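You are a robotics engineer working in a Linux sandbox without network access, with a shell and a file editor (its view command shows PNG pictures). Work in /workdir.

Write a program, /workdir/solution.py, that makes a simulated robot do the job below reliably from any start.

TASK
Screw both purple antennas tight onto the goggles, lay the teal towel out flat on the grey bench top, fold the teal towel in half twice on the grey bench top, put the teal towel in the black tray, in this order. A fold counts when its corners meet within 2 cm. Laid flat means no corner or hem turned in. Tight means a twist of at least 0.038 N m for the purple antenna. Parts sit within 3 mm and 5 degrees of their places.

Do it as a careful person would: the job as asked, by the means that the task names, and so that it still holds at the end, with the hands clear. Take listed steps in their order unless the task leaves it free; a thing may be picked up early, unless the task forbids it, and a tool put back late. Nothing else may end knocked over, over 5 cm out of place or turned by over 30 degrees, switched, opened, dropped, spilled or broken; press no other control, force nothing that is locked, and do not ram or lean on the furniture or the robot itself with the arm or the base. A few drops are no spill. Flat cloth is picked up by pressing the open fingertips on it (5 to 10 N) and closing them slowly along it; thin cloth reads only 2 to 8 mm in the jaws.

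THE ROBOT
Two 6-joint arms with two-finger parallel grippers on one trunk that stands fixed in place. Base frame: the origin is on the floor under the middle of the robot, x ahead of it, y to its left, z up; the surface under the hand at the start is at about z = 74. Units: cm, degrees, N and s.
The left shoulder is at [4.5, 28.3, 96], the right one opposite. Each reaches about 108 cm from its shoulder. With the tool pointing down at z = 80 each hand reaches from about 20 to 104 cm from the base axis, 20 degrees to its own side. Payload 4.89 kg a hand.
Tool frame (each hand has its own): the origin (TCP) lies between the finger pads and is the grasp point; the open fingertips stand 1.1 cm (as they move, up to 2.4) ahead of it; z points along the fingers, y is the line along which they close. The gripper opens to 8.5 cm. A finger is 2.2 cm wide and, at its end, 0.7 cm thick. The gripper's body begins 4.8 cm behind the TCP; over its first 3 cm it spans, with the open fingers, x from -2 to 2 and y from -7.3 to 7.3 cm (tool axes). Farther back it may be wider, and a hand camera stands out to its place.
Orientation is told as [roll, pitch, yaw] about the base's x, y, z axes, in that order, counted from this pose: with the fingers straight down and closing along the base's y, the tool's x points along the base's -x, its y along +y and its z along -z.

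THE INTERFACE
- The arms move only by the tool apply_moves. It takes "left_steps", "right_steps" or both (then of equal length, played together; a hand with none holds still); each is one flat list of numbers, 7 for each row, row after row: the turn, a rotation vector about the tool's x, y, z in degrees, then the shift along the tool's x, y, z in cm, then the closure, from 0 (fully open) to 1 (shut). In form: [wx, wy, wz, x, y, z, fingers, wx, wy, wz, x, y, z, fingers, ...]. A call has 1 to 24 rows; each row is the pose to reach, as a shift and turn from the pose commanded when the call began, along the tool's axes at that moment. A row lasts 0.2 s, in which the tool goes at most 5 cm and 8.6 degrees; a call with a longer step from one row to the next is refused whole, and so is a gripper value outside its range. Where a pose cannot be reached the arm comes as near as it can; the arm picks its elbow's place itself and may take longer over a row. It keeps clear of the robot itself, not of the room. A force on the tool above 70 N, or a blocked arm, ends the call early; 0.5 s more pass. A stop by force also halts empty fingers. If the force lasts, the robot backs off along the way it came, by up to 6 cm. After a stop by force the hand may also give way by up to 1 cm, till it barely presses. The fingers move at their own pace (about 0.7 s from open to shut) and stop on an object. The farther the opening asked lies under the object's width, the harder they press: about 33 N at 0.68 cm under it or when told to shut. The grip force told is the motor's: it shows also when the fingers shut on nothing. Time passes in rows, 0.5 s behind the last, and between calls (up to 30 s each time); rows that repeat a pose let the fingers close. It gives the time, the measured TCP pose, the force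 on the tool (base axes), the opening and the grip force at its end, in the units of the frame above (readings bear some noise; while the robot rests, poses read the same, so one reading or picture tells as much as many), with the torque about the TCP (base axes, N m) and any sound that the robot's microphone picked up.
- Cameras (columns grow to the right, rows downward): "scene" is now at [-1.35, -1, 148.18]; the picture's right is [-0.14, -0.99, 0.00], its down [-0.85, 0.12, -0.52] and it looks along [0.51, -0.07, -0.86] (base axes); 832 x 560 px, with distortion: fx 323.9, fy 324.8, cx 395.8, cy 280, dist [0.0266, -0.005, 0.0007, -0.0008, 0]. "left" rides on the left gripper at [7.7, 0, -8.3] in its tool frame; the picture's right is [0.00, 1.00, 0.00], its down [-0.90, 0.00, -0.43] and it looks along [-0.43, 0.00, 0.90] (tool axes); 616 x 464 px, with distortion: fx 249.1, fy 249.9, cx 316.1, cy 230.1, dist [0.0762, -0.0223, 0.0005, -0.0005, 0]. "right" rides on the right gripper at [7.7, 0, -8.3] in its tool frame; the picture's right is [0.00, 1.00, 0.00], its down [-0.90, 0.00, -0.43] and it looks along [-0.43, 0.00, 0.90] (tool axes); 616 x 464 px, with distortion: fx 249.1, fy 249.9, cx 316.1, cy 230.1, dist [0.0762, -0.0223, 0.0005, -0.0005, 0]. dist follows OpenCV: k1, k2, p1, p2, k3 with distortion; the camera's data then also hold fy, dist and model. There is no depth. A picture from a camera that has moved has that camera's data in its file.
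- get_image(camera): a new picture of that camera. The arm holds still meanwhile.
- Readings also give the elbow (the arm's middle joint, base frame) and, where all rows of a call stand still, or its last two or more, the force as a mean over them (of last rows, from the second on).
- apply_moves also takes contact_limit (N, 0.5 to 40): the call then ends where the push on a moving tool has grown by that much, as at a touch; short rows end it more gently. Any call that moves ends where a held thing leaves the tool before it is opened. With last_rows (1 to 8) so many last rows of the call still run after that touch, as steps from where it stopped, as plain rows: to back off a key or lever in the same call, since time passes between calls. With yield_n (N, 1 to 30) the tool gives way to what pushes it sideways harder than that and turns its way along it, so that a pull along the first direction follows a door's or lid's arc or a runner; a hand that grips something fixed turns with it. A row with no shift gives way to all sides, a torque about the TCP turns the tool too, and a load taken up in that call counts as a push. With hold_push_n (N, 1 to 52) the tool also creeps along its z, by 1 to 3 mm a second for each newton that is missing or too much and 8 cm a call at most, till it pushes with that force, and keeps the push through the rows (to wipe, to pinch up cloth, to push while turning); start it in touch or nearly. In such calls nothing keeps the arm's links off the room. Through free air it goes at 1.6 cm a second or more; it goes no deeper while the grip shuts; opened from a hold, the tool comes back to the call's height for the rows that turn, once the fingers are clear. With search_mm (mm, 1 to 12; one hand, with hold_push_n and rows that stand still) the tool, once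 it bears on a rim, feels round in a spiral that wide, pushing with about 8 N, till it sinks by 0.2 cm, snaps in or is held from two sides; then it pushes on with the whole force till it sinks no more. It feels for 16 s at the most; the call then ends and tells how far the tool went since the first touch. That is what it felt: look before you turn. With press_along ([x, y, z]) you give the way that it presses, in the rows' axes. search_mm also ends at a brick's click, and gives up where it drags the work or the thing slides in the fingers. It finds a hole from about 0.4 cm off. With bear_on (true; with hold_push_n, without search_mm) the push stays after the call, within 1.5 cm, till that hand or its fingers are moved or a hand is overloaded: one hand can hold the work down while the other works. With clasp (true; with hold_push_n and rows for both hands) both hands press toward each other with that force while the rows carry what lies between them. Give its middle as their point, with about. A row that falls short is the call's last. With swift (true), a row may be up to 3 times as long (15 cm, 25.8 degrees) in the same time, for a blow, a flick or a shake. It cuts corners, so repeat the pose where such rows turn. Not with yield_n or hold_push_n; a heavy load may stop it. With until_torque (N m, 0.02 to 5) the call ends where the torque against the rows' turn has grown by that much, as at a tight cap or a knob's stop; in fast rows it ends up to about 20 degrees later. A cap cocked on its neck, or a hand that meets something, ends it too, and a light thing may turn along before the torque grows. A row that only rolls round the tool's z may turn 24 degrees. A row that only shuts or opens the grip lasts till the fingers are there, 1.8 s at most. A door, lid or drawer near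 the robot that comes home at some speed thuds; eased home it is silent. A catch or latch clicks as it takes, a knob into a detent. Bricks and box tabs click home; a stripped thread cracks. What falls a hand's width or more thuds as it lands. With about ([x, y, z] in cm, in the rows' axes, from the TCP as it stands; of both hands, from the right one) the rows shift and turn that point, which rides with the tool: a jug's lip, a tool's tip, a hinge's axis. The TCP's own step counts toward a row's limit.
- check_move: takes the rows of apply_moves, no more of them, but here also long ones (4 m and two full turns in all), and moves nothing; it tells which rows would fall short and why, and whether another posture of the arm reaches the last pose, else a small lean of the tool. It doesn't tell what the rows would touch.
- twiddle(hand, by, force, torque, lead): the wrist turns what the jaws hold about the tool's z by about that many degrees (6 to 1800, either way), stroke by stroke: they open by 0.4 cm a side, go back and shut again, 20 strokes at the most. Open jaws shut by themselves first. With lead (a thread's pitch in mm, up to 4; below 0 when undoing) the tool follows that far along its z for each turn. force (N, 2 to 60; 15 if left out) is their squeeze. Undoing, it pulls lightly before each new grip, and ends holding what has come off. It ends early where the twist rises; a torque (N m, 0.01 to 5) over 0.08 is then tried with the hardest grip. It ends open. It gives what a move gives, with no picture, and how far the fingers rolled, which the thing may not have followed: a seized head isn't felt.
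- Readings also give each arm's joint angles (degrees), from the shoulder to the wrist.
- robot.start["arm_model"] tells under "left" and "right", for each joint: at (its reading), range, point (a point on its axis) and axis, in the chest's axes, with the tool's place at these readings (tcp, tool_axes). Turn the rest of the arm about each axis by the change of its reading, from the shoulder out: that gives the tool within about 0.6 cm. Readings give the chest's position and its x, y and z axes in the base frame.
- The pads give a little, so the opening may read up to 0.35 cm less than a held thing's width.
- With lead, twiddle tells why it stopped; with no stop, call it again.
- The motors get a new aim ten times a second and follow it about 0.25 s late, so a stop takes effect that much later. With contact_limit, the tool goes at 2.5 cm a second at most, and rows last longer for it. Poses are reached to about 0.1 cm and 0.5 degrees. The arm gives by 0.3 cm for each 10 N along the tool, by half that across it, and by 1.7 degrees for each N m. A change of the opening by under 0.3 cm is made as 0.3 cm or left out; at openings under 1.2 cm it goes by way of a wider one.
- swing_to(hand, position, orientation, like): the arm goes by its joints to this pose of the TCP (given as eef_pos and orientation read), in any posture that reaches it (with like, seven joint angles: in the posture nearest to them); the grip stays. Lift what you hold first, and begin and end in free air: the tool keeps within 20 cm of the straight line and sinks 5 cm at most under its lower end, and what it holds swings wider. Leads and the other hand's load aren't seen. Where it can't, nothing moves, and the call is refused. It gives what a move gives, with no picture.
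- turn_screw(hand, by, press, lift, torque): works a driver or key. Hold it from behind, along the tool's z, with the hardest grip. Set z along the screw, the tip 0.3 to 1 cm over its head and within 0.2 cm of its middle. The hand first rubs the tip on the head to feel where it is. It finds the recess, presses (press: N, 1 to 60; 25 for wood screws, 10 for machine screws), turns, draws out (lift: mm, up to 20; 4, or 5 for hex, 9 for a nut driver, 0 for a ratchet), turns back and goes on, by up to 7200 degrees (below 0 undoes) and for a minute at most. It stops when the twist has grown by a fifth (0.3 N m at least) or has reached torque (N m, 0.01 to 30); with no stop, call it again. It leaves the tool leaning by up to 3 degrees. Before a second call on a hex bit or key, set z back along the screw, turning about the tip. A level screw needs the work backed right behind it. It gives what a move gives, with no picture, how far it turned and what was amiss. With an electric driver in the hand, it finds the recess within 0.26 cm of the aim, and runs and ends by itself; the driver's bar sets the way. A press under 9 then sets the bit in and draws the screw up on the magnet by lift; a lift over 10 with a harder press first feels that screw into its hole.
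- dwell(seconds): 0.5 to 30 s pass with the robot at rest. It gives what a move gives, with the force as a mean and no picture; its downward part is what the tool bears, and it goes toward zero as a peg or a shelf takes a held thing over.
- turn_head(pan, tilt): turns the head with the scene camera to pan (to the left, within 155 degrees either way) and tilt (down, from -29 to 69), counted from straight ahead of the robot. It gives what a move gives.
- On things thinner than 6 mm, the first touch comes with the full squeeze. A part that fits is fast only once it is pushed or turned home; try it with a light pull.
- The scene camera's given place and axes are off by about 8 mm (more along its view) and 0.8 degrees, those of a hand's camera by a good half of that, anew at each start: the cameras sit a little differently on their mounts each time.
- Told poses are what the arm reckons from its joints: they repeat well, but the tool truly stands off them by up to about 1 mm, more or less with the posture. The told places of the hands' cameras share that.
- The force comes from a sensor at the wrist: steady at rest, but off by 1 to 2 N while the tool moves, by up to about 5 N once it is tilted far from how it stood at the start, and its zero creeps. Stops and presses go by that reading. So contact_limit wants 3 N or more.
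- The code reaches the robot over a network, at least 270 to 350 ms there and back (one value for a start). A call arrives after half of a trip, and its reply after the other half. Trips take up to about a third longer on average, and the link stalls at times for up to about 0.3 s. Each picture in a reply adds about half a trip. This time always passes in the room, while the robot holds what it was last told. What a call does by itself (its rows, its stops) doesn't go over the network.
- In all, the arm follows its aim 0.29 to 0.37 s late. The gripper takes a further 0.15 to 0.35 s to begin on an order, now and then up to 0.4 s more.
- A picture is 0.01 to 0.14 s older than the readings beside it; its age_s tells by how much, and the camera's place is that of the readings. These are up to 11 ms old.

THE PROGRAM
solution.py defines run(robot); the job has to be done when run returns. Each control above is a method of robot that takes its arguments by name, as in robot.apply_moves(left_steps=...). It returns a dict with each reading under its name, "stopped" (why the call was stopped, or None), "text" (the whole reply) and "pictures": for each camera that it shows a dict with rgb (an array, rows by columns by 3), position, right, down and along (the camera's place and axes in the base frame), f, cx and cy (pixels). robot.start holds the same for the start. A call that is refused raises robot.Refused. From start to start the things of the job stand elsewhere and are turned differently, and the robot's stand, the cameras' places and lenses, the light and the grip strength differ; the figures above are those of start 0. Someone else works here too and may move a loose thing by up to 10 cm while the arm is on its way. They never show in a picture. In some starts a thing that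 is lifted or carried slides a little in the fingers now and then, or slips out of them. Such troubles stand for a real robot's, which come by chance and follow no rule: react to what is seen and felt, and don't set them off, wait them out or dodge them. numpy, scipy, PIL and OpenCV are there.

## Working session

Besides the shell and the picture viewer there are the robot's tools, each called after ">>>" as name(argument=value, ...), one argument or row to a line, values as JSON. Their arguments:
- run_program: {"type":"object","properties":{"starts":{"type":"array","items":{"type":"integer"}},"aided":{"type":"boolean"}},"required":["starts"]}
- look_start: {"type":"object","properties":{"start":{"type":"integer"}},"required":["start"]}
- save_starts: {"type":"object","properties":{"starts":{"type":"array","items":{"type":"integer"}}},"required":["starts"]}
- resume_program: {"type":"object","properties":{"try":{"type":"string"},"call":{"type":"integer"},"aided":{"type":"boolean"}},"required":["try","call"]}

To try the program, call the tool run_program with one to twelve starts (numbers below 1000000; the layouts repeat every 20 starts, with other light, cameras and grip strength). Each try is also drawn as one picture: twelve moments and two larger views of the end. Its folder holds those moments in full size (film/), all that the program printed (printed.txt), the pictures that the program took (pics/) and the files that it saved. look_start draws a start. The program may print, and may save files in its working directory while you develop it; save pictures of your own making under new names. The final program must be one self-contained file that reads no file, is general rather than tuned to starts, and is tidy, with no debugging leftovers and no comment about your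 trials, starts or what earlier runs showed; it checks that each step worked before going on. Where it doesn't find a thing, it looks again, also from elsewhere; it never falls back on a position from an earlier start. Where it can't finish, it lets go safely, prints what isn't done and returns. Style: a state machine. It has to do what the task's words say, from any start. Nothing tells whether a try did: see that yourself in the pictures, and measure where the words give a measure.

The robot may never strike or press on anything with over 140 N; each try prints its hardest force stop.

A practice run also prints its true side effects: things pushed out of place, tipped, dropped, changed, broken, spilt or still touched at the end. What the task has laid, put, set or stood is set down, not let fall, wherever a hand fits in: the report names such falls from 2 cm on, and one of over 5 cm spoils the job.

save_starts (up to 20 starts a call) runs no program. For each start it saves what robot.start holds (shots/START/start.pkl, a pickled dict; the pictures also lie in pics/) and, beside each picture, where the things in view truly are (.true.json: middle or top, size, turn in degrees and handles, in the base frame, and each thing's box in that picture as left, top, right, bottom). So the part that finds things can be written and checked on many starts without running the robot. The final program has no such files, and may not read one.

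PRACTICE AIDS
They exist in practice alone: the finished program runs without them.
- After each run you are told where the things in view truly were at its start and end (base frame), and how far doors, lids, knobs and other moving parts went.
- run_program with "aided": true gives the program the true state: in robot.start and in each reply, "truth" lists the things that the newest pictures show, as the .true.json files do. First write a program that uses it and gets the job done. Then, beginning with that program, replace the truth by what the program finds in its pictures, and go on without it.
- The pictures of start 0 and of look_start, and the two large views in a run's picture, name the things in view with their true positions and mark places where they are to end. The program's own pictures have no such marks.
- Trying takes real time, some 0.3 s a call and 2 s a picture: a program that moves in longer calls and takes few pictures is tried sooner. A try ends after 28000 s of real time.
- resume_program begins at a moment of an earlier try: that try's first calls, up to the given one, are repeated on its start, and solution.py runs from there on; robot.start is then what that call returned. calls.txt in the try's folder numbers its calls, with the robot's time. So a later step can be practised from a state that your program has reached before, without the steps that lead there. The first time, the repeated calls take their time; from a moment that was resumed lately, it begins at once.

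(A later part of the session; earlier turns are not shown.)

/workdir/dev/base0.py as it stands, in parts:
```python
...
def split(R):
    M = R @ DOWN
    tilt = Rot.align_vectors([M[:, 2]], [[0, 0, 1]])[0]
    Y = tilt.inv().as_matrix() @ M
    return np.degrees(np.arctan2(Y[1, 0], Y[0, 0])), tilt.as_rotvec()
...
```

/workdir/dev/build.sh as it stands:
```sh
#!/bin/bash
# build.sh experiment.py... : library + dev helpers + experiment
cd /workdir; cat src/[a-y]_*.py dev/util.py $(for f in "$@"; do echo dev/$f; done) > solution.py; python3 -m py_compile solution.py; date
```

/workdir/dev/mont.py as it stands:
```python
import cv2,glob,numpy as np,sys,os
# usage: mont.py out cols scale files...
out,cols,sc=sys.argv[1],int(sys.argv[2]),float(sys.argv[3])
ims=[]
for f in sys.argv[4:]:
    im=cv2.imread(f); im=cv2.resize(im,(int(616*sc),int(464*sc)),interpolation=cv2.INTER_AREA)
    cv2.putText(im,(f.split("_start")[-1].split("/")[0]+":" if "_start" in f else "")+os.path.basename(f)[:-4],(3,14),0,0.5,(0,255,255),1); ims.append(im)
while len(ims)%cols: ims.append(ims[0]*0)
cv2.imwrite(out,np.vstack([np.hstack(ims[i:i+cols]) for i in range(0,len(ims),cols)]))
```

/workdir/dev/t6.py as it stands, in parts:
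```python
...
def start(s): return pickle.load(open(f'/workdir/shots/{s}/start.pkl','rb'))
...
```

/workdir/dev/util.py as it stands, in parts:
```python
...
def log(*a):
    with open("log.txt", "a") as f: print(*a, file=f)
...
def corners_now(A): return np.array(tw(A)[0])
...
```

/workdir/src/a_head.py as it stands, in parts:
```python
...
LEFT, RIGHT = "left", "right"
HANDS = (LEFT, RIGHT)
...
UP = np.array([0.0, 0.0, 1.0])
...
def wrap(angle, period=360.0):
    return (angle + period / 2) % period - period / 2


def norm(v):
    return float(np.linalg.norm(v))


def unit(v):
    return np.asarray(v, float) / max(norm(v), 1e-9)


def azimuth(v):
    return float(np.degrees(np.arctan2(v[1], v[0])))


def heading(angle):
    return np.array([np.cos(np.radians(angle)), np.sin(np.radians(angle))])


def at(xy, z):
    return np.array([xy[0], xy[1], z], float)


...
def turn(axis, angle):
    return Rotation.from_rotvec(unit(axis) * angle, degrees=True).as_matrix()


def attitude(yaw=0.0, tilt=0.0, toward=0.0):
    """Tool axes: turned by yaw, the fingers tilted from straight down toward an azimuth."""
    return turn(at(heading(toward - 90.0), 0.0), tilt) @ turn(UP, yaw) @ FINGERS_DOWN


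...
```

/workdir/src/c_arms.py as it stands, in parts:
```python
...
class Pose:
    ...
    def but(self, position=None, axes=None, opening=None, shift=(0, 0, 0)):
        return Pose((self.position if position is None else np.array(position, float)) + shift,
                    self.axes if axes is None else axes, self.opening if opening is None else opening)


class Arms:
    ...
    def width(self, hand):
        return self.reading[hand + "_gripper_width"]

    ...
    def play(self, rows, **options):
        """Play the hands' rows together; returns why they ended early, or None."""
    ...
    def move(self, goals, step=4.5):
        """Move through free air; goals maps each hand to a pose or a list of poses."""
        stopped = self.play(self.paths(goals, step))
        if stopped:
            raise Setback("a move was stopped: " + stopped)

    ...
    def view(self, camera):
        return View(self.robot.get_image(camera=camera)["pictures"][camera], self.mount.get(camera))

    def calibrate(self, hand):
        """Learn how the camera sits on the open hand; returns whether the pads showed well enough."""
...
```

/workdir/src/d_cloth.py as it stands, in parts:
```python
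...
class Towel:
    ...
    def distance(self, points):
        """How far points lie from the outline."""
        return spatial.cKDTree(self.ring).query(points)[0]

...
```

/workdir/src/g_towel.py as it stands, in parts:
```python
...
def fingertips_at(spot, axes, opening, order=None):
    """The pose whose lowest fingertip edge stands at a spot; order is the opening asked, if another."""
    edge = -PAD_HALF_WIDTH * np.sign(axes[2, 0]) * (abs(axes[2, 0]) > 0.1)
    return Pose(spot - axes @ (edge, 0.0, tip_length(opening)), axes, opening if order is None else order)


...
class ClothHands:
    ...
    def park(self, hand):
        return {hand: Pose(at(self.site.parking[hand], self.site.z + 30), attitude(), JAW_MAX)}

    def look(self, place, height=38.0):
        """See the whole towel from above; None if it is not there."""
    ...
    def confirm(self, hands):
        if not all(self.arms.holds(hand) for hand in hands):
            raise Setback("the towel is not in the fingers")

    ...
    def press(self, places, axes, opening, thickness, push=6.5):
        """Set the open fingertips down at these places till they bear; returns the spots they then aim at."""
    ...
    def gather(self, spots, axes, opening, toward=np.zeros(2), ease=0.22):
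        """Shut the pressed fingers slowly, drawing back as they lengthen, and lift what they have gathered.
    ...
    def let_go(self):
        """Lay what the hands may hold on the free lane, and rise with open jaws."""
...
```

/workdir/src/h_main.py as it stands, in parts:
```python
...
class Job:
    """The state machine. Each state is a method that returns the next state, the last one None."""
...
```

```bash
cd /workdir; for d in runs/063*; do echo "== $d $(head -1 $d/log.txt | cut -c1-24) $(grep SITE $d/log.txt | awk '{printf "right %.0f front %.0f",$3,$4}')"; grep "^SEEN\|^SETB\|^FOLD\|^PICK\|^GRIP\|^   w\|drawn\|^PAT\|^END\|^TRAY\|Error\|^STOP" $d/log.txt | awk '!/^SEEN 0.*area [2-7][0-9][0-9] /' | sed 's/ (0\.[0-9]*, /  top /' | cut -c1-125; done
```

```text
== runs/063_start0 {'s': 0.6, 'low': 2.0, ' right 8 front 20
STOP stopped in row 6 (right hand): the held thing left the tool; the commanded pose is now the measured one 
SETBACK a move was stopped: stopped in row 6 (right hand): the held thing left the tool; the commanded pose is now the measur
SEEN 0 [29.7 41.1 28.7 43.8] stray 1.8 cut [1.5 0.3 1.1 2.2] creased 0.0 area 1238 [1.0, 0.28]
SEEN 0 [43.7 29.1 41.7 29.7] stray 1.2 cut [1.1 1.2 0.5 0.4] creased 0.3 area 1256 [1.0, 0.95]
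FOLD1 Ln(-0.3 21.2 0.8) Lf(-0.6 21.1 0.3) Rn(0.4 -21.3 1.5) Rf(0.7 -22.6 0.3) m43.8  top 75.9)
SEEN 1 [43.9 15.2 44.1 15. ] stray 0.6 cut [0.7 0.4 0.2 0.1] creased 0.4 area 662 [1.0, 1.0]
PICK C(43.6 0.1 0.3) D(43.7 0.4 0.8) B(1.2 -0.4 1.5) A(-0.1 -0.1 0.3) max 43.8  top 75.9) F 0.8
GRIP C(43.1 -0.0 0.3) D(43.2 0.3 0.9) B(3.9 0.0 4.4) A(2.3 0.5 3.8) max 40.9  top 79.2) F 1.6
   w [0.43, 0.68]
   drawn 23 [-0.8  1.3] [44.4 29.7]
FOLD2 C(-0.2 -0.4 0.3) D(-0.1 -0.2 0.8) B(-0.6 -0.8 1.2) A(-2.0 -0.0 2.6) max 1.9  top 77.3) F 1.3
SEEN 2 [22.6 15.9 21.6 14.5] stray 0.4 cut [0.6 0.4 0.7 0.1] creased 1.4 area 334 []
END C(1.0 2.5 0.7) D(1.2 3.2 1.2) B(1.4 3.0 2.2) A(-0.6 2.7 3.1) max 2.0  top 78.5) F 0.9
STOP stopped in row 9 (right hand): the force on the tool changed by as much as was asked; the commanded pose now lies on the
PAT1 C(1.1 2.6 0.7) D(1.3 3.3 1.1) B(1.4 3.1 1.8) A(-0.6 2.6 2.9) max 2.1  top 78.4) F 0.9
STOP stopped in row 7 (right hand): the force on the tool changed by as much as was asked; the commanded pose now lies on the
PAT2 C(1.1 2.6 0.7) D(1.3 3.3 1.2) B(1.5 3.0 1.8) A(-0.5 2.5 2.8) max 2.1  top 78.3) F 0.7
SEEN tray [23.1 15.7 20.3 13.8] stray 0.5 cut [0.5 0.6 0.9 0.5] creased 0.4 area 314 []
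TRAY [ 1.4 -0.1] True
== runs/063_start1 {'s': 0.6, 'low': 2.8, ' right -8 front 25
SEEN 0 [29.6 41.8 28.4 43.8] stray 1.4 cut [1.3 0.1 0.8 0.7] creased 0.0 area 1242 [1.0, 1.0]
FOLD1 Ln(-0.7 21.4 1.0) Lf(-1.1 21.0 0.3) Rn(0.5 -21.1 1.6) Rf(1.2 -22.5 0.3) m43.9  top 75.9)
SEEN 1 [43.9 15.1 44.  15. ] stray 0.6 cut [0.6 0.4 0.3 0.1] creased 0.0 area 661 [1.0, 1.0]
PICK C(43.5 0.2 0.3) D(43.9 0.6 1.0) B(1.4 -0.6 1.6) A(-0.1 0.0 0.3) max 43.9  top 75.9) F 1.1
GRIP C(43.1 0.2 0.3) D(43.4 0.5 0.9) B(3.3 -0.2 4.6) A(2.4 0.5 3.7) max 41.0  top 79.3) F 0.8
   w [0.51, 0.65]
   drawn 8 [0.5 1.3] [45.3 28.6]
FOLD2 C(-0.1 -0.3 0.3) D(0.1 -0.1 0.8) B(-0.2 -0.9 1.2) A(-1.3 0.0 2.7) max 1.4  top 77.5) F 1.0
STOP stopped in row 9 (left hand): the force on the tool changed by as much as was asked; the commanded pose now lies on the 
PAT0 C(-0.1 -0.3 0.3) D(0.2 -0.1 0.8) B(-0.2 -0.9 1.2) A(-1.3 0.0 2.7) max 1.4  top 77.5) F 0.5
SEEN 2 [22.9 15.8 21.6 14.4] stray 0.4 cut [0.4 0.4 0.7 0.2] creased 0.0 area 335 []
END C(-1.4 -0.1 0.7) D(0.2 1.8 1.3) B(0.1 0.9 3.0) A(-0.4 2.1 4.3) max 2.5  top 78.4) F 0.5
STOP stopped in row 8 (right hand): the force on the tool changed by as much as was asked; the commanded pose now lies on the
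PAT1 C(-1.5 -0.4 0.7) D(0.1 1.4 0.9) B(0.1 0.9 1.8) A(-0.2 2.0 3.0) max 2.7  top 78.1) F 0.4
STOP stopped in row 7 (right hand): the force on the tool changed by as much as was asked; the commanded pose now lies on the
PAT2 C(-1.5 -0.6 0.7) D(0.2 1.3 1.0) B(0.2 0.8 1.8) A(-0.1 1.9 3.0) max 2.9  top 77.9) F 0.4
SEEN tray [15.7 22.7 15.6 20.5] stray 1.2 cut [0.1 1.5 0.3 0.9] creased 0.8 area 332 []
TRAY [1.5 0.3] True
== runs/063_start10 {'s': 0.2, 'low': 2.0, ' right -0 front 35
SEEN 0 [29.6 41.6 29.1 43.8] stray 1.4 cut [1.3 0.3 1.5 0.9] creased 0.2 area 1244 [1.0, 0.88]
FOLD1 Ln(0.7 21.3 1.5) Lf(0.9 21.7 0.3) Rn(-0.7 -21.5 0.9) Rf(-0.5 -22.0 0.3) m43.7  top 76.0)
SEEN 1 [15.2 44.3 15.2 43.2] stray 0.5 cut [0.6 0.1 0.3 0.4] creased 0.1 area 660 [1.0, 1.0]
PICK C(43.5 -0.5 0.3) D(43.1 -0.7 1.5) B(0.3 -0.2 0.9) A(-0.2 0.0 0.3) max 43.7  top 76.0) F 1.7
GRIP C(43.0 -0.6 0.3) D(42.5 -0.8 1.4) B(2.8 0.8 5.8) A(1.3 0.7 2.4) max 41.7  top 79.8) F 1.7
   w [0.75, 0.44]
   drawn 15 [-1.3  0. ] [44.6 29.2]
FOLD2 C(0.5 -0.1 0.3) D(0.1 -0.3 1.1) B(1.4 -0.3 1.8) A(-0.3 -0.4 2.3) max 1.7  top 77.3) F 1.4
SEEN 2 [15.6 21.3 15.  23.6] stray 0.5 cut [0.4 0.4 0.1 0.9] creased 0.0 area 340 []
END C(-11.3 15.0 0.7) D(-1.3 0.9 2.3) B(-0.8 0.4 3.2) A(-2.4 0.2 4.2) max 18.1  top 79.3) F 0.4
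STOP stopped in row 9 (right hand): the force on the tool changed by as much as was asked; the commanded pose now lies on the
PAT1 C(-11.3 15.0 0.7) D(-0.8 1.6 0.9) B(-0.3 0.8 1.3) A(-2.0 0.3 1.9) max 18.0  top 79.3) F 0.3
STOP stopped in row 8 (right hand): the force on the tool changed by as much as was asked; the commanded pose now lies on the
PAT2 C(-11.3 15.0 0.7) D(-0.8 1.6 1.0) B(-0.2 0.7 1.4) A(-1.9 0.3 2.0) max 18.1  top 79.3) F 0.5
SEEN tray [14.  26.6 16.2 23.1] stray 1.7 cut [0.3 0.7 1.5 1.9] creased 0.2 area 364 []
TRAY [3.1 2. ] False
STOP stopped in row 13 (right hand): the force on the tool changed by as much as was asked; the commanded pose now lies on th
== runs/063_start12 {'s': 0.2, 'low': 2.8, ' right 9 front 20
SEEN 0 [30.1 40.2 27.8 43.9] stray 2.9 cut [1.7 0.2 0.8 2.1] creased 3.1 area 1213 [0.82, 0.72]
SEEN 0 [29.1 41.8 29.9 43.6] stray 1.0 cut [1.1 0.6 0.2 1.1] creased 0.2 area 1259 [1.0, 1.0]
FOLD1 Ln(-0.1 21.4 0.9) Lf(-0.2 21.6 0.3) Rn(0.2 -21.0 1.8) Rf(0.2 -22.1 0.8) m43.7  top 76.0)
SEEN 1 [43.3 15.3 44.2 15. ] stray 0.5 cut [0.6 0.4 0.3 0. ] creased 0.3 area 660 [1.0, 1.0]
PICK C(43.4 0.1 0.3) D(43.2 0.2 0.9) B(0.8 -0.1 1.8) A(-0.3 -0.1 0.8) max 43.7  top 76.0) F 0.5
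GRIP C(43.1 0.1 0.3) D(42.8 0.2 0.9) B(2.8 0.7 4.6) A(2.0 0.4 3.2) max 41.1  top 78.9) F 1.0
   w [0.55, 0.59]
   drawn 23 [0.5 1. ] [45.4 30.7]
FOLD2 C(0.1 -0.2 0.3) D(-0.1 -0.1 0.9) B(-0.6 0.4 1.6) A(-2.8 -0.3 2.3) max 3.0  top 77.5) F 1.2
SEEN 2 [22.4 15.6 21.8 15.4] stray 0.7 cut [0.2 0.6 0.3 0.8] creased 2.9 area 341 []
END C(-0.8 0.1 1.7) D(0.4 1.7 2.7) B(-0.1 1.5 4.3) A(-1.7 1.4 4.4) max 2.1  top 79.2) F 0.6
STOP stopped in row 8 (right hand): the force on the tool changed by as much as was asked; the commanded pose now lies on the
PAT1 C(-0.8 -0.1 1.0) D(0.4 1.4 1.2) B(0.2 1.7 1.8) A(-1.3 1.5 3.0) max 2.1  top 78.2) F 0.7
STOP stopped in row 7 (right hand): the force on the tool changed by as much as was asked; the commanded pose now lies on the
PAT2 C(-0.7 0.0 1.0) D(0.6 1.5 1.1) B(0.4 1.8 1.7) A(-1.1 1.6 2.8) max 2.1  top 78.1) F 0.4
SEEN tray [14.5 22.3 15.8 20.4] stray 0.9 cut [0.4 0.9 0.3 1.3] creased 0.0 area 319 []
TRAY [1.5 0.3] True
== runs/063_start13 {'s': 0.9, 'low': 2.8, ' right -1 front 30
STOP stopped in row 10 (left hand): the force on the tool passed its limit at 70 N (the readings are from after the stop); th
SEEN 0 [29.6 41.4 29.  43.9] stray 1.2 cut [1.3 0.2 0.8 1.2] creased 0.0 area 1248 [1.0, 0.93]
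FOLD1 Ln(1.2 21.3 1.5) Lf(0.8 20.9 0.3) Rn(-0.7 -21.4 0.9) Rf(-0.6 -22.9 0.7) m44.2  top 76.1)
SEEN 1 [15.3 44.1 14.8 44.2] stray 0.6 cut [0.6 0.3 0.3 0.6] creased 0.0 area 661 [1.0, 1.0]
PICK C(43.6 -0.3 0.3) D(44.0 0.1 1.5) B(1.3 -0.2 0.9) A(-0.2 -0.1 0.7) max 44.2  top 76.1) F 2.2
GRIP C(43.1 -0.3 0.4) D(43.4 0.1 1.5) B(3.2 0.2 4.8) A(2.9 0.5 4.2) max 40.5  top 79.5) F 2.8
   w [0.71, 0.43]
   drawn 15 [-0.2  1.7] [44.9 30.6]
FOLD2 C(-0.3 -0.3 0.4) D(0.1 0.1 1.1) B(0.2 -0.7 1.8) A(0.1 0.4 2.3) max 1.1  top 77.4) F 2.0
STOP stopped in row 9 (left hand): the force on the tool changed by as much as was asked; the commanded pose now lies on the 
PAT0 C(-0.3 -0.3 0.4) D(0.2 0.1 1.0) B(0.3 -0.7 1.6) A(0.2 0.4 2.2) max 1.1  top 77.0) F 1.2
SEEN 2 [15.7 22.1 14.4 23.1] stray 0.4 cut [0.4 0.6 0.5 0.4] creased 0.0 area 339 []
END C(0.1 2.1 0.8) D(-0.4 0.8 2.2) B(0.6 1.1 2.0) A(0.6 2.3 3.4) max 1.9  top 78.7) F 0.6
STOP stopped in row 9 (right hand): the force on the tool changed by as much as was asked; the commanded pose now lies on the
PAT1 C(0.2 2.1 0.7) D(-0.4 0.9 1.4) B(0.8 1.4 1.2) A(0.7 2.2 2.7) max 1.8  top 78.2) F 0.7
STOP stopped in row 8 (right hand): the force on the tool changed by as much as was asked; the commanded pose now lies on the
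PAT2 C(0.2 2.2 0.7) D(-0.3 0.9 1.4) B(1.0 1.4 1.2) A(0.6 2.0 2.5) max 1.5  top 78.1) F 1.1
SEEN tray [21.3 15.6 20.9 13.7] stray 0.7 cut [0.3 0.2 0.9 0.2] creased 0.1 area 307 []
TRAY [0.7 0. ] True
== runs/063_start17 {'s': 0.6, 'low': 2.0, ' right -8 front 25
SEEN 0 [29.6 42.3 29.4 43.6] stray 0.8 cut [0.9 0.  0.4 1. ] creased 0.0 area 1268 [1.0, 1.0]
FOLD1 Ln(1.1 21.5 1.3) Lf(1.4 20.9 0.3) Rn(-1.4 -20.5 1.6) Rf(-1.5 -22.4 0.9) m44.0  top 76.1)
SEEN 1 [15.2 44.1 14.5 44.4] stray 0.6 cut [0.4 0.1 0.2 0.3] creased 0.0 area 658 [1.0, 1.0]
PICK C(43.1 -0.2 0.3) D(43.7 -0.6 1.3) B(1.6 -0.2 1.6) A(-0.3 -0.2 0.9) max 44.0  top 76.1) F 0.7
GRIP C(42.9 -0.1 0.3) D(43.4 -0.2 1.4) B(3.3 0.8 4.8) A(3.0 0.9 4.4) max 40.4  top 79.2) F 3.0
   w [0.76, 0.48]
   drawn 9 [0.5 1.6] [46.4 30.9]
FOLD2 C(-0.6 -0.3 0.3) D(-0.1 -0.4 1.3) B(-0.2 -0.4 1.9) A(-0.8 0.2 2.6) max 0.9  top 77.6) F 0.6
STOP stopped in row 9 (left hand): the force on the tool changed by as much as was asked; the commanded pose now lies on the 
PAT0 C(-0.6 -0.3 0.3) D(-0.1 -0.5 1.2) B(-0.2 -0.4 1.7) A(-0.7 0.1 2.3) max 0.8  top 77.4) F 0.5
SEEN 2 [16.3 22.  14.3 22.5] stray 0.8 cut [0.4 0.9 0.5 0.4] creased 2.2 area 338 []
END C(0.1 1.7 0.7) D(-0.9 0.3 1.9) B(-0.1 1.3 2.1) A(-0.0 2.9 2.9) max 2.8  top 78.9) F 0.4
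STOP stopped in row 9 (right hand): the force on the tool changed by as much as was asked; the commanded pose now lies on the
PAT1 C(0.3 1.8 0.7) D(-0.9 0.4 1.6) B(-0.0 1.3 1.7) A(0.1 2.8 2.6) max 2.6  top 78.8) F 0.2
STOP stopped in row 7 (right hand): the force on the tool changed by as much as was asked; the commanded pose now lies on the
PAT2 C(0.4 1.9 0.7) D(-0.6 0.3 2.0) B(0.3 1.4 2.1) A(0.3 2.9 2.8) max 2.8  top 78.8) F 0.4
SEEN tray [19.9 16.5 21.  13.3] stray 1.5 cut [0.1 0.3 1.7 0.5] creased 0.0 area 301 []
TRAY [1.3 0.6] True
== runs/063_start19 {'s': 0.6, 'low': 2.4, ' right 11 front 40
SEEN 0 [29.7 41.3 28.9 43.7] stray 1.2 cut [1.4 0.2 0.9 1.1] creased 0.0 area 1245 [1.0, 0.68]
FOLD1 Ln(2.4 21.1 1.6) Lf(2.3 21.3 0.4) Rn(-1.8 -21.1 1.0) Rf(-1.8 -22.3 0.7) m43.8  top 76.0)
SEEN 1 [15.3 44.3 15.  43.4] stray 0.5 cut [0.5 0.3 0.3 0.3] creased 0.0 area 662 [1.0, 1.0]
PICK C(43.5 -0.5 0.4) D(43.3 -0.4 1.6) B(0.9 -0.1 1.0) A(-0.3 0.0 0.7) max 43.8  top 76.0) F 1.0
GRIP C(43.2 -0.5 0.4) D(42.9 -0.2 1.6) B(3.1 0.5 5.0) A(2.9 0.5 4.2) max 40.3  top 79.2) F 1.6
   w [0.65, 0.47]
   drawn 28 [0.5 0.1] [47.8 29.3]
FOLD2 C(0.1 -0.3 0.4) D(-0.0 0.0 1.2) B(0.5 0.2 1.8) A(-1.2 0.8 2.3) max 1.8  top 76.9) F 1.3
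SEEN 2 [15.6 21.5 14.5 23.1] stray 0.7 cut [0.5 0.5 0.  0.6] creased 0.0 area 335 []
END C(0.3 2.0 0.7) D(0.3 2.0 1.5) B(0.7 1.9 2.1) A(-0.7 2.1 3.1) max 1.4  top 78.2) F 1.1
STOP stopped in row 9 (right hand): the force on the tool changed by as much as was asked; the commanded pose now lies on the
PAT1 C(0.3 2.0 0.7) D(0.3 1.9 1.3) B(0.8 1.9 1.8) A(-0.6 2.0 2.8) max 1.4  top 78.1) F 1.4
STOP stopped in row 8 (right hand): the force on the tool changed by as much as was asked; the commanded pose now lies on the
PAT2 C(0.3 2.0 0.7) D(0.4 1.9 1.3) B(0.8 1.9 1.8) A(-0.6 2.0 2.5) max 1.4  top 78.1) F 0.7
SEEN tray [22.8 15.8 19.8 13.5] stray 0.5 cut [0.5 0.5 0.7 0.1] creased 0.0 area 308 []
TRAY [0.9 0. ] True
== runs/063_start2 {'s': 0.9, 'low': 2.4, ' right 6 front 35
SEEN 0 [29.4 41.9 29.4 43.6] stray 1.2 cut [1.3 0.3 0.2 1.1] creased 0.0 area 1257 [1.0, 0.62]
STOP stopped in row 1 (right hand): the held thing left the tool; the commanded pose is now the measured one 
SETBACK a move was stopped: stopped in row 1 (right hand): the held thing left the tool; the commanded pose is now the measur
== runs/063_start3 {'s': 0.2, 'low': 2.4, ' right -6 front 30
SEEN 0 [43.8 28.1 40.8 29.7] stray 1.3 cut [1.4 1.1 1.  0. ] creased 0.0 area 1221 [1.0, 0.65]
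STOP stopped in row 11 (left hand): the force on the tool passed its limit at 70 N (the readings are from after the stop); th
FOLD1 Ln(-1.4 21.0 0.9) Lf(-1.7 21.5 0.3) Rn(1.8 -21.0 1.3) Rf(2.0 -22.1 0.3) m43.8  top 76.1)
SEEN 1 [43.4 15.2 44.  15.5] stray 0.6 cut [0.4 0.5 0.3 0.5] creased 3.9 area 665 [1.0, 1.0]
PICK C(43.7 -0.0 0.3) D(43.2 0.3 0.9) B(1.1 -0.3 1.3) A(-0.0 -0.2 0.3) max 43.8  top 76.1) F 1.3
GRIP C(43.1 -0.3 0.3) D(42.6 0.1 0.9) B(3.1 -0.3 4.8) A(2.8 1.5 4.3) max 40.3  top 79.5) F 1.4
   w [0.43, 0.6]
   drawn 8 [0.5 0.7] [45.2 28.8]
FOLD2 C(0.2 -0.1 0.3) D(-0.4 0.2 0.8) B(-0.4 -0.7 1.4) A(-0.6 -0.1 2.3) max 0.9  top 77.6) F 2.7
SEEN 2 [22.6 15.7 22.3 15. ] stray 0.7 cut [1.  0.3 1.  0.7] creased 0.0 area 341 []
END C(-0.2 1.2 0.7) D(0.0 1.8 1.3) B(0.4 0.7 1.9) A(-0.6 1.0 2.9) max 1.2  top 78.2) F 0.4
STOP stopped in row 9 (right hand): the force on the tool changed by as much as was asked; the commanded pose now lies on the
PAT1 C(-0.3 1.1 0.7) D(0.0 1.7 1.1) B(0.5 0.7 1.5) A(-0.5 0.9 2.5) max 1.1  top 77.8) F 0.4
STOP stopped in row 8 (right hand): the force on the tool changed by as much as was asked; the commanded pose now lies on the
PAT2 C(-0.2 0.9 0.7) D(0.0 1.5 1.1) B(0.5 0.6 1.5) A(-0.5 0.7 2.5) max 1.0  top 77.7) F 1.4
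SEEN tray [22.3 16.  21.4 14.5] stray 0.9 cut [0.5 0.5 1.5 0.3] creased 0.0 area 329 []
TRAY [1.5 0.9] True
== runs/063_start6 {'s': 0.9, 'low': 2.0, ' right 3 front 20
STOP stopped in row 8 (left hand): the held thing left the tool; the commanded pose is now the measured one 
SETBACK a move was stopped: stopped in row 8 (left hand): the held thing left the tool; the commanded pose is now the measure
== runs/063_start7 {'s': 0.6, 'low': 2.8, ' right 2 front 30
SEEN 0 [29.7 41.5 28.9 43.7] stray 1.4 cut [1.5 0.4 0.6 0.9] creased 0.0 area 1247 [1.0, 0.82]
STOP stopped in row 13 (left hand): the held thing left the tool; the commanded pose is now the measured one 
FOLD1 Ln(0.1 21.0 1.2) Lf(1.3 21.2 0.3) Rn(-1.7 -21.3 1.0) Rf(-1.9 -22.3 0.7) m43.6  top 76.0)
SEEN 1 [15.3 44.3 14.7 43.9] stray 0.6 cut [0.6 0.2 0.1 0.1] creased 0.0 area 662 [1.0, 1.0]
PICK C(43.6 0.2 0.3) D(43.3 -1.0 1.2) B(1.0 -0.2 1.0) A(-0.0 -0.4 0.7) max 43.6  top 76.0) F 0.4
GRIP C(43.2 0.2 0.3) D(42.9 -0.9 1.3) B(3.4 0.5 4.7) A(3.0 0.5 4.7) max 40.2  top 79.2) F 2.9
   w [0.65, 0.53]
   drawn 17 [0.1 0.6] [44.6 31.1]
FOLD2 C(-0.0 0.4 0.3) D(-0.3 -0.6 1.0) B(0.7 0.1 1.1) A(-0.3 0.4 2.0) max 1.2  top 77.4) F 1.1
SEEN 2 [15.6 22.3 14.6 23.1] stray 0.7 cut [0.4 0.4 0.5 0.5] creased 0.0 area 343 []
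END C(-0.2 0.8 0.7) D(-0.0 0.7 1.3) B(0.7 0.9 1.8) A(0.3 1.2 2.5) max 0.9  top 78.2) F 0.6
STOP stopped in row 9 (right hand): the force on the tool changed by as much as was asked; the commanded pose now lies on the
PAT1 C(-0.2 0.8 0.7) D(-0.0 0.7 1.3) B(0.7 0.9 1.8) A(0.3 1.3 2.4) max 0.9  top 78.2) F 0.5
STOP stopped in row 9 (right hand): the force on the tool changed by as much as was asked; the commanded pose now lies on the
PAT2 C(-0.2 0.8 0.7) D(0.1 0.7 1.3) B(0.7 0.9 1.8) A(0.2 1.2 2.5) max 0.9  top 78.2) F 0.3
SEEN tray [21.  15.5 20.7 14.3] stray 0.4 cut [0.  0.3 0.9 0.4] creased 0.0 area 309 []
TRAY [1.2 0.5] True
== runs/063_start9 {'s': 0.6, 'low': 2.4, ' right 5 front 30
SEEN 0 [29.8 42.  29.4 43.5] stray 1.1 cut [1.1 0.3 0.4 1.3] creased 0.0 area 1264 [1.0, 0.88]
FOLD1 Ln(0.6 21.2 0.9) Lf(0.2 21.1 0.3) Rn(-0.3 -21.3 1.0) Rf(0.1 -22.5 1.0) m43.7  top 76.1)
SEEN 1 [15.2 44.3 15.2 43.6] stray 0.5 cut [0.5 0.3 0.5 0.5] creased 0.0 area 666 [1.0, 1.0]
PICK C(43.2 -1.0 0.3) D(43.3 -0.6 0.9) B(0.8 -0.6 1.0) A(-0.4 -0.2 1.0) max 43.7  top 76.1) F 1.4
GRIP C(42.8 -1.0 0.3) D(42.9 -0.6 0.9) B(2.9 -0.1 5.1) A(2.7 0.6 4.4) max 40.2  top 79.1) F 1.1
   w [0.48, 0.4]
   drawn 19 [-0.9  0.8] [44.1 31.1]
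FOLD2 C(-0.4 -0.7 0.3) D(-0.2 -0.3 0.9) B(-0.3 -0.6 1.6) A(-1.6 0.7 2.2) max 1.9  top 77.2) F 1.3
STOP stopped in row 9 (left hand): the force on the tool changed by as much as was asked; the commanded pose now lies on the 
PAT0 C(-0.4 -0.7 0.3) D(-0.2 -0.3 0.9) B(-0.3 -0.6 1.6) A(-1.6 0.5 2.1) max 1.8  top 77.2) F 0.6
SEEN 2 [22.1 15.4 22.1 14.5] stray 0.3 cut [0.  0.4 0.3 0.2] creased 1.8 area 332 []
END C(0.1 2.5 0.7) D(-0.3 1.8 1.1) B(-0.1 1.7 1.9) A(-1.2 2.6 3.6) max 1.4  top 78.6) F 0.8
STOP stopped in row 9 (right hand): the force on the tool changed by as much as was asked; the commanded pose now lies on the
PAT1 C(0.2 2.6 0.7) D(-0.2 1.8 1.1) B(0.0 1.8 1.8) A(-1.0 2.6 3.2) max 1.3  top 78.5) F 0.8
STOP stopped in row 7 (right hand): the force on the tool changed by as much as was asked; the commanded pose now lies on the
PAT2 C(0.3 2.5 0.7) D(-0.1 1.8 1.1) B(0.1 1.7 1.9) A(-0.9 2.5 3.4) max 1.3  top 78.5) F 0.7
SEEN tray [22.1 16.5 18.8 14.2] stray 0.8 cut [0.6 1.2 0.9 0.2] creased 0.0 area 306 []
TRAY [ 1.4 -0.4] True
```

```bash
cd /workdir && cat > dev/sg.py <<'E'
import sys,re,glob,numpy as np
for d in sorted(glob.glob(f'runs/{sys.argv[1]}_*')):
    print(d)
    for l in open(d+'/log.txt'):
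        if re.match(r'(FOLD2|SGRIP|HANG|STOWED|END|PAT2|S\w+ C)',l) and 'C(' in l:
            c=np.array([list(map(float,m.split())) for m in re.findall(r'[CDBA]\(([^)]*)\)',l)])
            u=(c[:,:2]@[1,-1])/1.414; v=(c[:,:2]@[1,1])/1.414
            print("  %-7s out"%l.split()[0],np.round(u-u.mean(),1),"lat",np.round(v-v.mean(),1),"z",c[:,2]-(c[:,2].min() if l[0]=='H' else 0),l.split('max')[1].split()[0])
        if l.startswith('PQ right') and ' 4 ang' in l: print('  ',l.strip())
E
python3 dev/sg.py 063 | grep -v PAT2; python3 dev/mont.py /tmp/m.png 4 0.7 $(for s in 0 1 12 13 17 19 3 7 9; do ls runs/063_start$s/pics/*right.png | tail -1; done)  $(ls runs/063_start10/pics/*right.png | tail -5 | head -3)
```

```text
runs/063_start0
  START   out [ 15.1  15.  -14.5 -15.6] lat [ 15.3  15.6 -15.1 -15.8] z [0.3 0.8 1.5 0.3] 43.8
  FOLD2   out [ 0.4  0.3  0.4 -1.1] lat [ 0.3  0.5 -0.2 -0.7] z [0.3 0.8 1.2 2.6] 1.9
   PQ right 0 4 ang 90 w 1.08 along -1.1 lat -0.4 z 2.2 t 322.4
  SGRIP   out [ 0.5  0.6  0.3 -1.4] lat [ 0.9 -0.1 -0.6 -0.2] z [3.4 4.8 6.  7.1] 2.2
  HANG    out [ 1.9  0.7 -0.3 -2.3] lat [ 0.8 -0.1 -0.4 -0.3] z [0.4 1.  1.2 0. ] 4.3
  STOWED  out [ 0.6  0.7  0.6 -1.9] lat [ 0.8 -0.1 -0.5 -0.1] z [1.4 3.2 4.3 6. ] 2.6
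  END     out [ 0.4  0.1  0.4 -0.8] lat [-0.1  0.6  0.6 -1.1] z [0.7 1.2 2.2 3.1] 2.0
runs/063_start1
  START   out [ 15.   14.9 -14.2 -15.8] lat [ 15.2  15.8 -15.2 -15.8] z [0.3 1.  1.6 0.3] 43.9
  FOLD2   out [ 0.2  0.2  0.5 -0.9] lat [ 0.2  0.5 -0.3 -0.4] z [0.3 0.8 1.2 2.7] 1.4
   PQ right 0 4 ang 90 w 1.23 along -2.7 lat -0.8 z -0.5 t 300.9
  SGRIP   out [ 0.4  0.4  0.4 -1.3] lat [ 1.2 -0.4 -0.5 -0.2] z [3.  4.3 6.  7.5] 2.2
  HANG    out [ 2.2  1.  -0.6 -2.6] lat [ 1.1 -0.4 -0.6 -0.2] z [0.  0.4 1.  0. ] 5.0
  STOWED  out [ 0.4  0.7  0.6 -1.6] lat [ 0.1  0.1 -0.3  0.1] z [0.7 2.3 4.  6. ] 2.3
  END     out [ 0.2 -0.   0.5 -0.7] lat [-1.6  0.8  0.1  0.6] z [0.7 1.3 3.  4.3] 2.5
runs/063_start10
  START   out [ 15.6  15.4 -15.2 -15.8] lat [ 15.3  14.9 -15.  -15.2] z [0.3 1.5 0.9 0.3] 43.7
  FOLD2   out [-0.1 -0.2  0.7 -0.4] lat [ 0.2 -0.2  0.7 -0.6] z [0.3 1.1 1.8 2.3] 1.7
   PQ right 0 4 ang 90 w 1.04 along -1.9 lat -0.1 z 1.3 t 239.8
  SGRIP   out [ 0.2  0.   0.7 -0.9] lat [-0.1  0.1  0.1 -0.1] z [3.  4.4 5.1 6.3] 1.6
  HANG    out [ 1.6  0.3 -0.2 -1.7] lat [ 0.   0.2 -0.  -0.2] z [0.  0.2 1.2 0.1] 3.3
  STOWED  out [-12.8   4.3   4.9   3.6] lat [ 2.2 -0.3 -0.9 -1. ] z [0.7 2.3 3.2 4.3] 18.1
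  END     out [-12.9   4.2   4.9   3.9] lat [ 2.5 -0.4 -0.4 -1.7] z [0.7 2.3 3.2 4.2] 18.1
runs/063_start12
  START   out [ 15.2  15.  -14.7 -15.5] lat [ 15.3  15.3 -14.9 -15.7] z [0.3 0.9 1.8 0.8] 43.7
  FOLD2   out [ 0.8  0.6 -0.1 -1.2] lat [ 0.6  0.5  0.5 -1.6] z [0.3 0.9 1.6 2.3] 3.0
   PQ right 0 4 ang 90 w 1.05 along -1.1 lat -0.3 z 1.4 t 343.8
  SGRIP   out [ 0.4  0.6  0.2 -1.2] lat [-0.3  0.1  0.2 -0.1] z [4.1 5.4 6.8 6.3] 1.8
  HANG    out [ 1.8  0.3 -1.  -1.1] lat [-0.2 -0.1  0.3 -0. ] z [0.6 1.2 1.4 0. ] 2.9
  STOWED  out [ 0.6  0.6  0.  -1.2] lat [ 0.2 -0.2  0.   0. ] z [3.3 4.3 5.7 5.2] 1.9
  END     out [ 0.6  0.3  0.1 -1. ] lat [-0.9  1.   0.5 -0.7] z [1.7 2.7 4.3 4.4] 2.1
runs/063_start13
  START   out [ 15.3  15.3 -14.7 -15.8] lat [ 15.   15.6 -14.8 -15.8] z [0.3 1.5 0.9 0.7] 44.2
  FOLD2   out [-0.1 -0.1  0.5 -0.3] lat [-0.4  0.2 -0.3  0.4] z [0.4 1.1 1.8 2.3] 1.1
   PQ right 0 4 ang 90 w 1.04 along -2.9 lat -0.1 z -0.2 t 246.4
  SGRIP   out [ 0.1  0.1  0.4 -0.6] lat [ 0.  -0.   0.6 -0.6] z [2.6 4.8 5.3 8. ] 1.6
  HANG    out [ 2.5  0.3  0.1 -2.8] lat [-0.  -0.   0.5 -0.5] z [0.  0.6 1.2 1.1] 5.3
  STOWED  out [-0.   0.2  0.7 -0.9] lat [-0.6  0.1  0.5 -0. ] z [1.6 2.8 3.2 6.7] 1.7
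  END     out [-0.5  0.1  0.6 -0.2] lat [ 0.3 -1.  -0.1  0.8] z [0.8 2.2 2.  3.4] 1.9
runs/063_start17
  START   out [ 14.8  15.5 -14.5 -15.9] lat [ 15.   15.1 -14.4 -15.7] z [0.3 1.3 1.6 0.9] 44.0
  FOLD2   out [-0.1  0.4  0.3 -0.6] lat [-0.2  0.1  0.   0. ] z [0.3 1.3 1.9 2.6] 0.9
   PQ right 0 4 ang 90 w 1.12 along -2.0 lat -0.2 z 2.6 t 238.1
  SGRIP   out [ 0.1  0.6  0.3 -1. ] lat [ 0.1  0.1  0.  -0.2] z [2.9 4.4 5.  7.4] 1.7
  HANG    out [ 2.   0.7  0.1 -2.7] lat [-0.1  0.2  0.  -0.1] z [0.  0.9 0.9 0.4] 4.7
  STOWED  out [ 0.2  0.7  0.5 -1.4] lat [-0.1  0.4 -0.  -0.2] z [1.  2.5 3.2 6.5] 2.3
  END     out [ 0.1  0.4  0.3 -0.8] lat [ 0.3 -1.4 -0.1  1.1] z [0.7 1.9 2.1 2.9] 2.8
runs/063_start19
  START   out [ 15.5  15.2 -14.9 -15.9] lat [ 15.1  15.1 -14.7 -15.5] z [0.4 1.6 1.  0.7] 43.8
  FOLD2   out [ 0.5  0.2  0.4 -1.2] lat [-0.2 -0.   0.5 -0.3] z [0.4 1.2 1.8 2.3] 1.8
   PQ right 0 4 ang 90 w 1.05 along -1.4 lat -0.2 z 2.2 t 244.4
  SGRIP   out [ 0.4  0.2  0.4 -1. ] lat [ 0.4 -0.4  0.3 -0.3] z [3.1 5.3 5.5 7. ] 1.6
  HANG    out [ 2.2  0.1 -0.1 -2.1] lat [ 0.5 -0.4  0.2 -0.3] z [0.1 0.7 0.9 0. ] 4.3
  STOWED  out [ 0.4  0.5  0.4 -1.3] lat [ 0.6 -0.4  0.1 -0.3] z [1.5 3.8 4.2 5.9] 2.0
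  END     out [ 0.1  0.1  0.5 -0.7] lat [ 0.1  0.1  0.3 -0.5] z [0.7 1.5 2.1 3.1] 1.4
runs/063_start2
runs/063_start3
  START   out [ 15.4  14.8 -14.7 -15.5] lat [ 15.4  15.2 -14.9 -15.6] z [0.3 0.9 1.3 0.3] 43.8
  FOLD2   out [ 0.3 -0.3  0.3 -0.3] lat [ 0.4  0.2 -0.4 -0.2] z [0.3 0.8 1.4 2.3] 0.9
   PQ right 0 4 ang 90 w 1.12 along -1.9 lat -0.4 z 1.5 t 268.5
  SGRIP   out [ 0.3 -0.3  0.7 -0.7] lat [ 0.8 -0.2 -0.3 -0.4] z [3.  3.6 5.  6.3] 1.6
  HANG    out [ 1.4  0.7 -0.2 -2. ] lat [ 0.8 -0.2 -0.4 -0.3] z [0.4 0.  1.5 0.5] 3.5
  STOWED  out [ 0.4 -0.1  0.6 -0.8] lat [ 0.9 -0.3 -0.5 -0. ] z [1.2 2.  3.1 5. ] 1.6
  END     out [-0.1 -0.4  0.7 -0.2] lat [-0.1  0.5  0.  -0.5] z [0.7 1.3 1.9 2.9] 1.2
runs/063_start6
runs/063_start7
  START   out [ 14.9  15.6 -14.9 -15.6] lat [ 15.7  14.6 -14.7 -15.5] z [0.3 1.2 1.  0.7] 43.6
  FOLD2   out [-0.2  0.2  0.5 -0.5] lat [ 0.2 -0.7  0.5  0. ] z [0.3 1.  1.1 2. ] 1.2
   PQ right 0 4 ang 90 w 1.07 along -3.1 lat -0.2 z 0.1 t 250.7
  SGRIP   out [-0.   0.1  0.2 -0.2] lat [ 0.1 -0.1  0.7 -0.7] z [2.6 5.  4.5 7.1] 1.5
  HANG    out [ 1.9 -0.1  0.4 -2.1] lat [-0.2 -0.1  0.9 -0.6] z [0.  0.8 0.7 1.2] 4.0
  STOWED  out [-0.3  0.2  0.4 -0.3] lat [-0.8  0.1  0.8 -0.1] z [0.7 3.1 2.9 5.6] 1.7
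  END     out [-0.2  0.   0.4 -0.1] lat [-0.4 -0.3  0.4  0.3] z [0.7 1.3 1.8 2.5] 0.9
runs/063_start9
  START   out [ 15.5  15.3 -14.8 -15.9] lat [ 14.9  15.3 -14.8 -15.4] z [0.3 0.9 1.  1. ] 43.7
  FOLD2   out [ 0.5  0.4  0.5 -1.3] lat [-0.2  0.2 -0.  -0. ] z [0.3 0.9 1.6 2.2] 1.9
   PQ right 0 4 ang 90 w 0.84 along -2.3 lat 0.3 z -0.4 t 283.9
  SGRIP   out [ 0.5  0.2  0.1 -0.9] lat [ 0.7  0.2 -0.3 -0.5] z [2.6 4.6 6.  7.4] 1.8
  HANG    out [ 2.7  0.5 -0.7 -2.5] lat [ 0.5  0.2 -0.3 -0.4] z [0.  0.4 0.9 0.4] 5.2
  STOWED  out [ 0.5  0.5  0.2 -1.2] lat [ 0.6  0.2 -0.6 -0.2] z [1.  2.9 3.8 6. ] 1.9
  END     out [ 0.1  0.3  0.5 -0.9] lat [ 0.6 -0.2 -0.1 -0.3] z [0.7 1.1 1.9 3.6] 1.4
```

View /tmp/m.png

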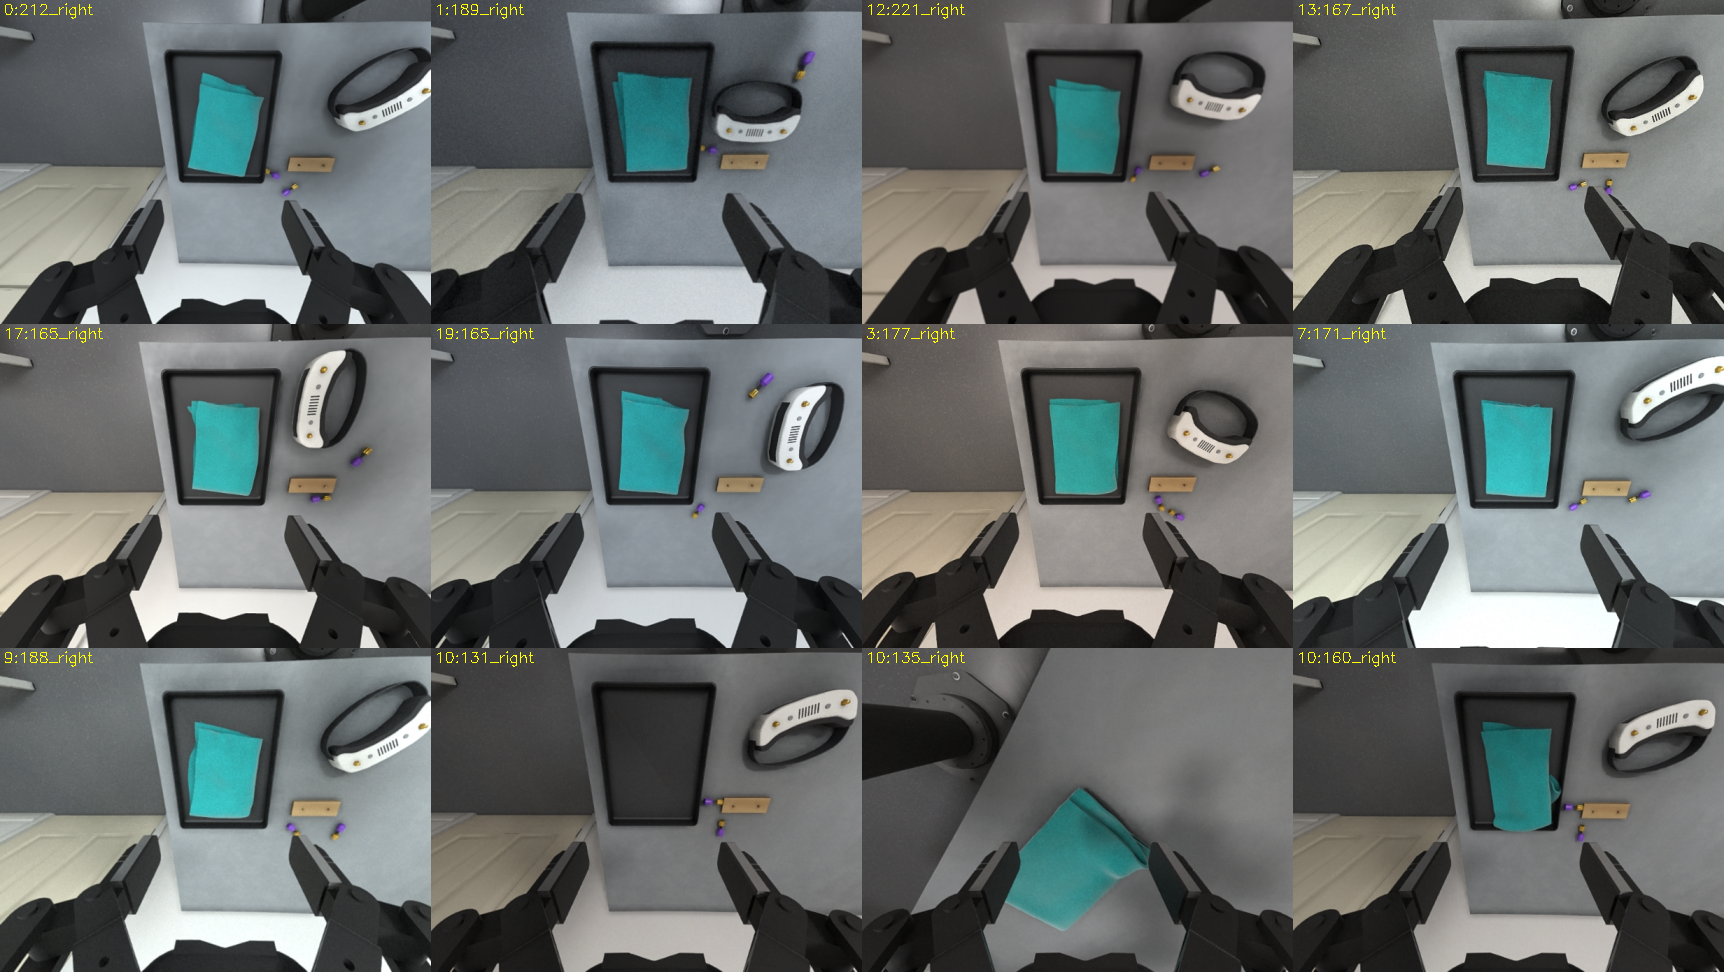

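```bash
cd /workdir && grep -n "get_image\|look" runs/063_start13/calls.txt | tail -12 | cut -c1-100; sed -n 116,122p runs/063_start13/calls.txt | cut -c1-100; grep "STATE" runs/063_start13/log.txt; head -5 runs/063_start13/calls.txt | cut -c1-150
```

```text
65:65 130.4 s get_image
66:66 131.0 s get_image
78:78 154.9 s get_image
79:79 155.5 s get_image
84:84 166.0 s get_image
87:87 174.0 s get_image
95:95 190.9 s get_image
105:105 217.1 s get_image
107:107 220.2 s get_image
110:110 225.3 s get_image
113:113 232.2 s get_image
134:134 283.4 s get_image
116 237.2 s apply_moves
117 239.7 s apply_moves
118 244.9 s apply_moves
119 246.4 s apply_moves
120 250.9 s apply_moves
121 256.5 s apply_moves
122 261.2 s apply_moves
STATE prepare t 1
STATE inspect t 14
STATE spread t 18
STATE inspect t 77
STATE spread t 81
STATE inspect t 122
STATE fold_once t 127
STATE inspect t 163
STATE fold_again t 166
STATE inspect t 217
STATE stow t 220
STATE check_tray t 281
1 1.2 s dwell
2 2.5 s dwell
3 2.9 s get_image
4 4.5 s dwell
5 4.9 s get_image
```

```bash
cd /workdir && cat > dev/f5.py <<'E'
class Rep4:
    """corner offsets relative to their mean; u = outward along the long side, v = inward along the short side"""
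    def __init__(s, A, way, across):
        s.A, s.w, s.a = A, way, across
        if not hasattr(A, "stack"): A.stack = list(np.argsort(corners_now(A)[:, 2]))
    def __call__(s, name, turned=0.0):
        c = corners_now(s.A)[s.A.stack]; m = c[:, :2] - c[:, :2].mean(axis=0)
        log("%-7s" % name, "u", (m @ heading(azimuth(s.w) + turned)).round(1), "v", (m @ heading(azimuth(s.a) + turned)).round(1), "z", (c[:, 2] - 74).round(1), "max %.1f" % spatial.distance.pdist(m).max(), "w %.2f" % s.A.width(RIGHT), c[:, :2].mean(axis=0).round(1))
def edge_carry(W, towel, Q, home):
    arms, site, frame = W.arms, W.site, towel.frame()
    k = int(np.argmax(frame @ (-1.0, 1.0)))
    short, long = sorted((frame[(k + 1) % 4] - frame[k], frame[k - 1] - frame[k]), key=norm)
    rep = Rep4(arms, -unit(long), unit(short)); log("CYCLE", Q); rep("BEFORE")
    sign = 1.0 if Q["side"] == "open" else -1.0
    way = sign * unit(long); flap = Q["flap"]; opening = flap + 1.0
    hem = frame[k] + Q["inset"] * unit(short) + (sign < 0) * long
    yaw = azimuth(long) + 90.0
    tilt = Q.get("tilt", 8.0)
    axes = {RIGHT: attitude(yaw, tilt, azimuth(way))}
    arms.move({**W.park(LEFT), RIGHT: fingertips_at(at(hem, site.z + 14), axes[RIGHT], opening)})
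    spots = W.press({RIGHT: hem + (flap - opening / 2) * way}, axes, opening, (opening / 2 + 0.35) * np.sin(np.radians(tilt)), Q.get("push", 6.0))
    W.gather(spots, axes, opening, way, Q.get("ease", 0.15)); rep("GRIP"); arms.view(RIGHT); W.confirm([RIGHT])
    grip = hem + (flap - 0.5) * way; length = norm(long) - flap + 1
    turned = wrap(-90.0 - azimuth(long)); w2 = heading(azimuth(way) + turned)
    end = home + turn(UP, turned)[:2, :2] @ (grip - frame[k])
    def pose(place, up, lean=0.0, t=0.0, width=0.0, order=None):
        return fingertips_at(at(place, site.z + up), attitude(yaw + t, lean, azimuth(way) + t), width, order)
    arms.move({RIGHT: [pose(grip + 2 * way, 9), pose(grip + 8 * way, 18), pose(grip + 12 * way, length + 12)]}, step=3.0)
    arms.move({RIGHT: [pose(np.array([50.0, -5]), length + 13, t=70), pose(end + length * w2, length + 10, t=turned)]}, step=3.5)
    rep("HANG", turned); arms.view("scene"); W.confirm([RIGHT])
    d = Q.get("drag", 2.0); low = Q.get("low", 1.6); L = Q.get("lean", 0.0)
    arms.move({RIGHT: [pose(end + r * w2, up, lean, turned) for r, up, lean in ((length + d + 2, length + 1.5, 0), (length + d - 3, length - 2.5, 0), (8 + d, 10, L / 2), (2 + d / 2, low + 2.0, L), (0, low, L))]}, step=2.5)
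    rep("LAID", turned); W.confirm([RIGHT])
    wide = flap + 1.0
    arms.play({RIGHT: [pose(end + (0.6 - w / 2) * w2, low + 0.2 + 0.05 * w, L * (1 - w / wide), turned, w, min(w + 1.0, wide)) for w in (1.2, *np.linspace(1.2, wide, 9))]})
    rep("OPEN", turned)
    arms.move({RIGHT: arms.aim[RIGHT].but(shift=12 * UP)}, step=3.0); rep("AFTER", turned)
E
cat > dev/e47.py <<'E'
def run(robot):
    global P
    P = dict(s=0.6, low=2.4, short=-0.5, across=-0.4, open=4.6, bite=3.8, slack=(4.0, 3.0, 4.0), pat=0)
    job = Job(robot); A, site, W = job.arms, job.site, job.cloth
    try:
        if robot.start["t"] > 50:
            site.near, site.right, site.front = 37.0, -1.0, 30.0; site.parking[RIGHT] = (45.0, -36.0)
            for h in HANDS: A.calibrate(h)
            home = np.array([45.0, 26.0])
            for Q in (dict(side="open", inset=3.0, flap=5.0), dict(side="open", inset=7.0, flap=5.0), dict(side="crease", inset=7.0, flap=4.5), dict(side="open", inset=3.0, flap=6.5)):
                t = W.look(home + (7, -11))
                try: edge_carry(W, t, Q, home)
                except Setback as e: log("SETBACK", e); W.let_go()
            W.look(home + (7, -11))
        else:
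            job.MOST_SETBACKS = 3
            def inspect(): return None
            job.inspect = inspect
            ex = job.examine
            def examine(): return ex() if A.reading["t"] < 330 else None
            job.examine = examine
            job.run()
    except Exception as e:
        import traceback; log(traceback.format_exc()); print("EXC", e)
E
dev/build.sh f5.py e47.py
```

```text
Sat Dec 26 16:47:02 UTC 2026
```

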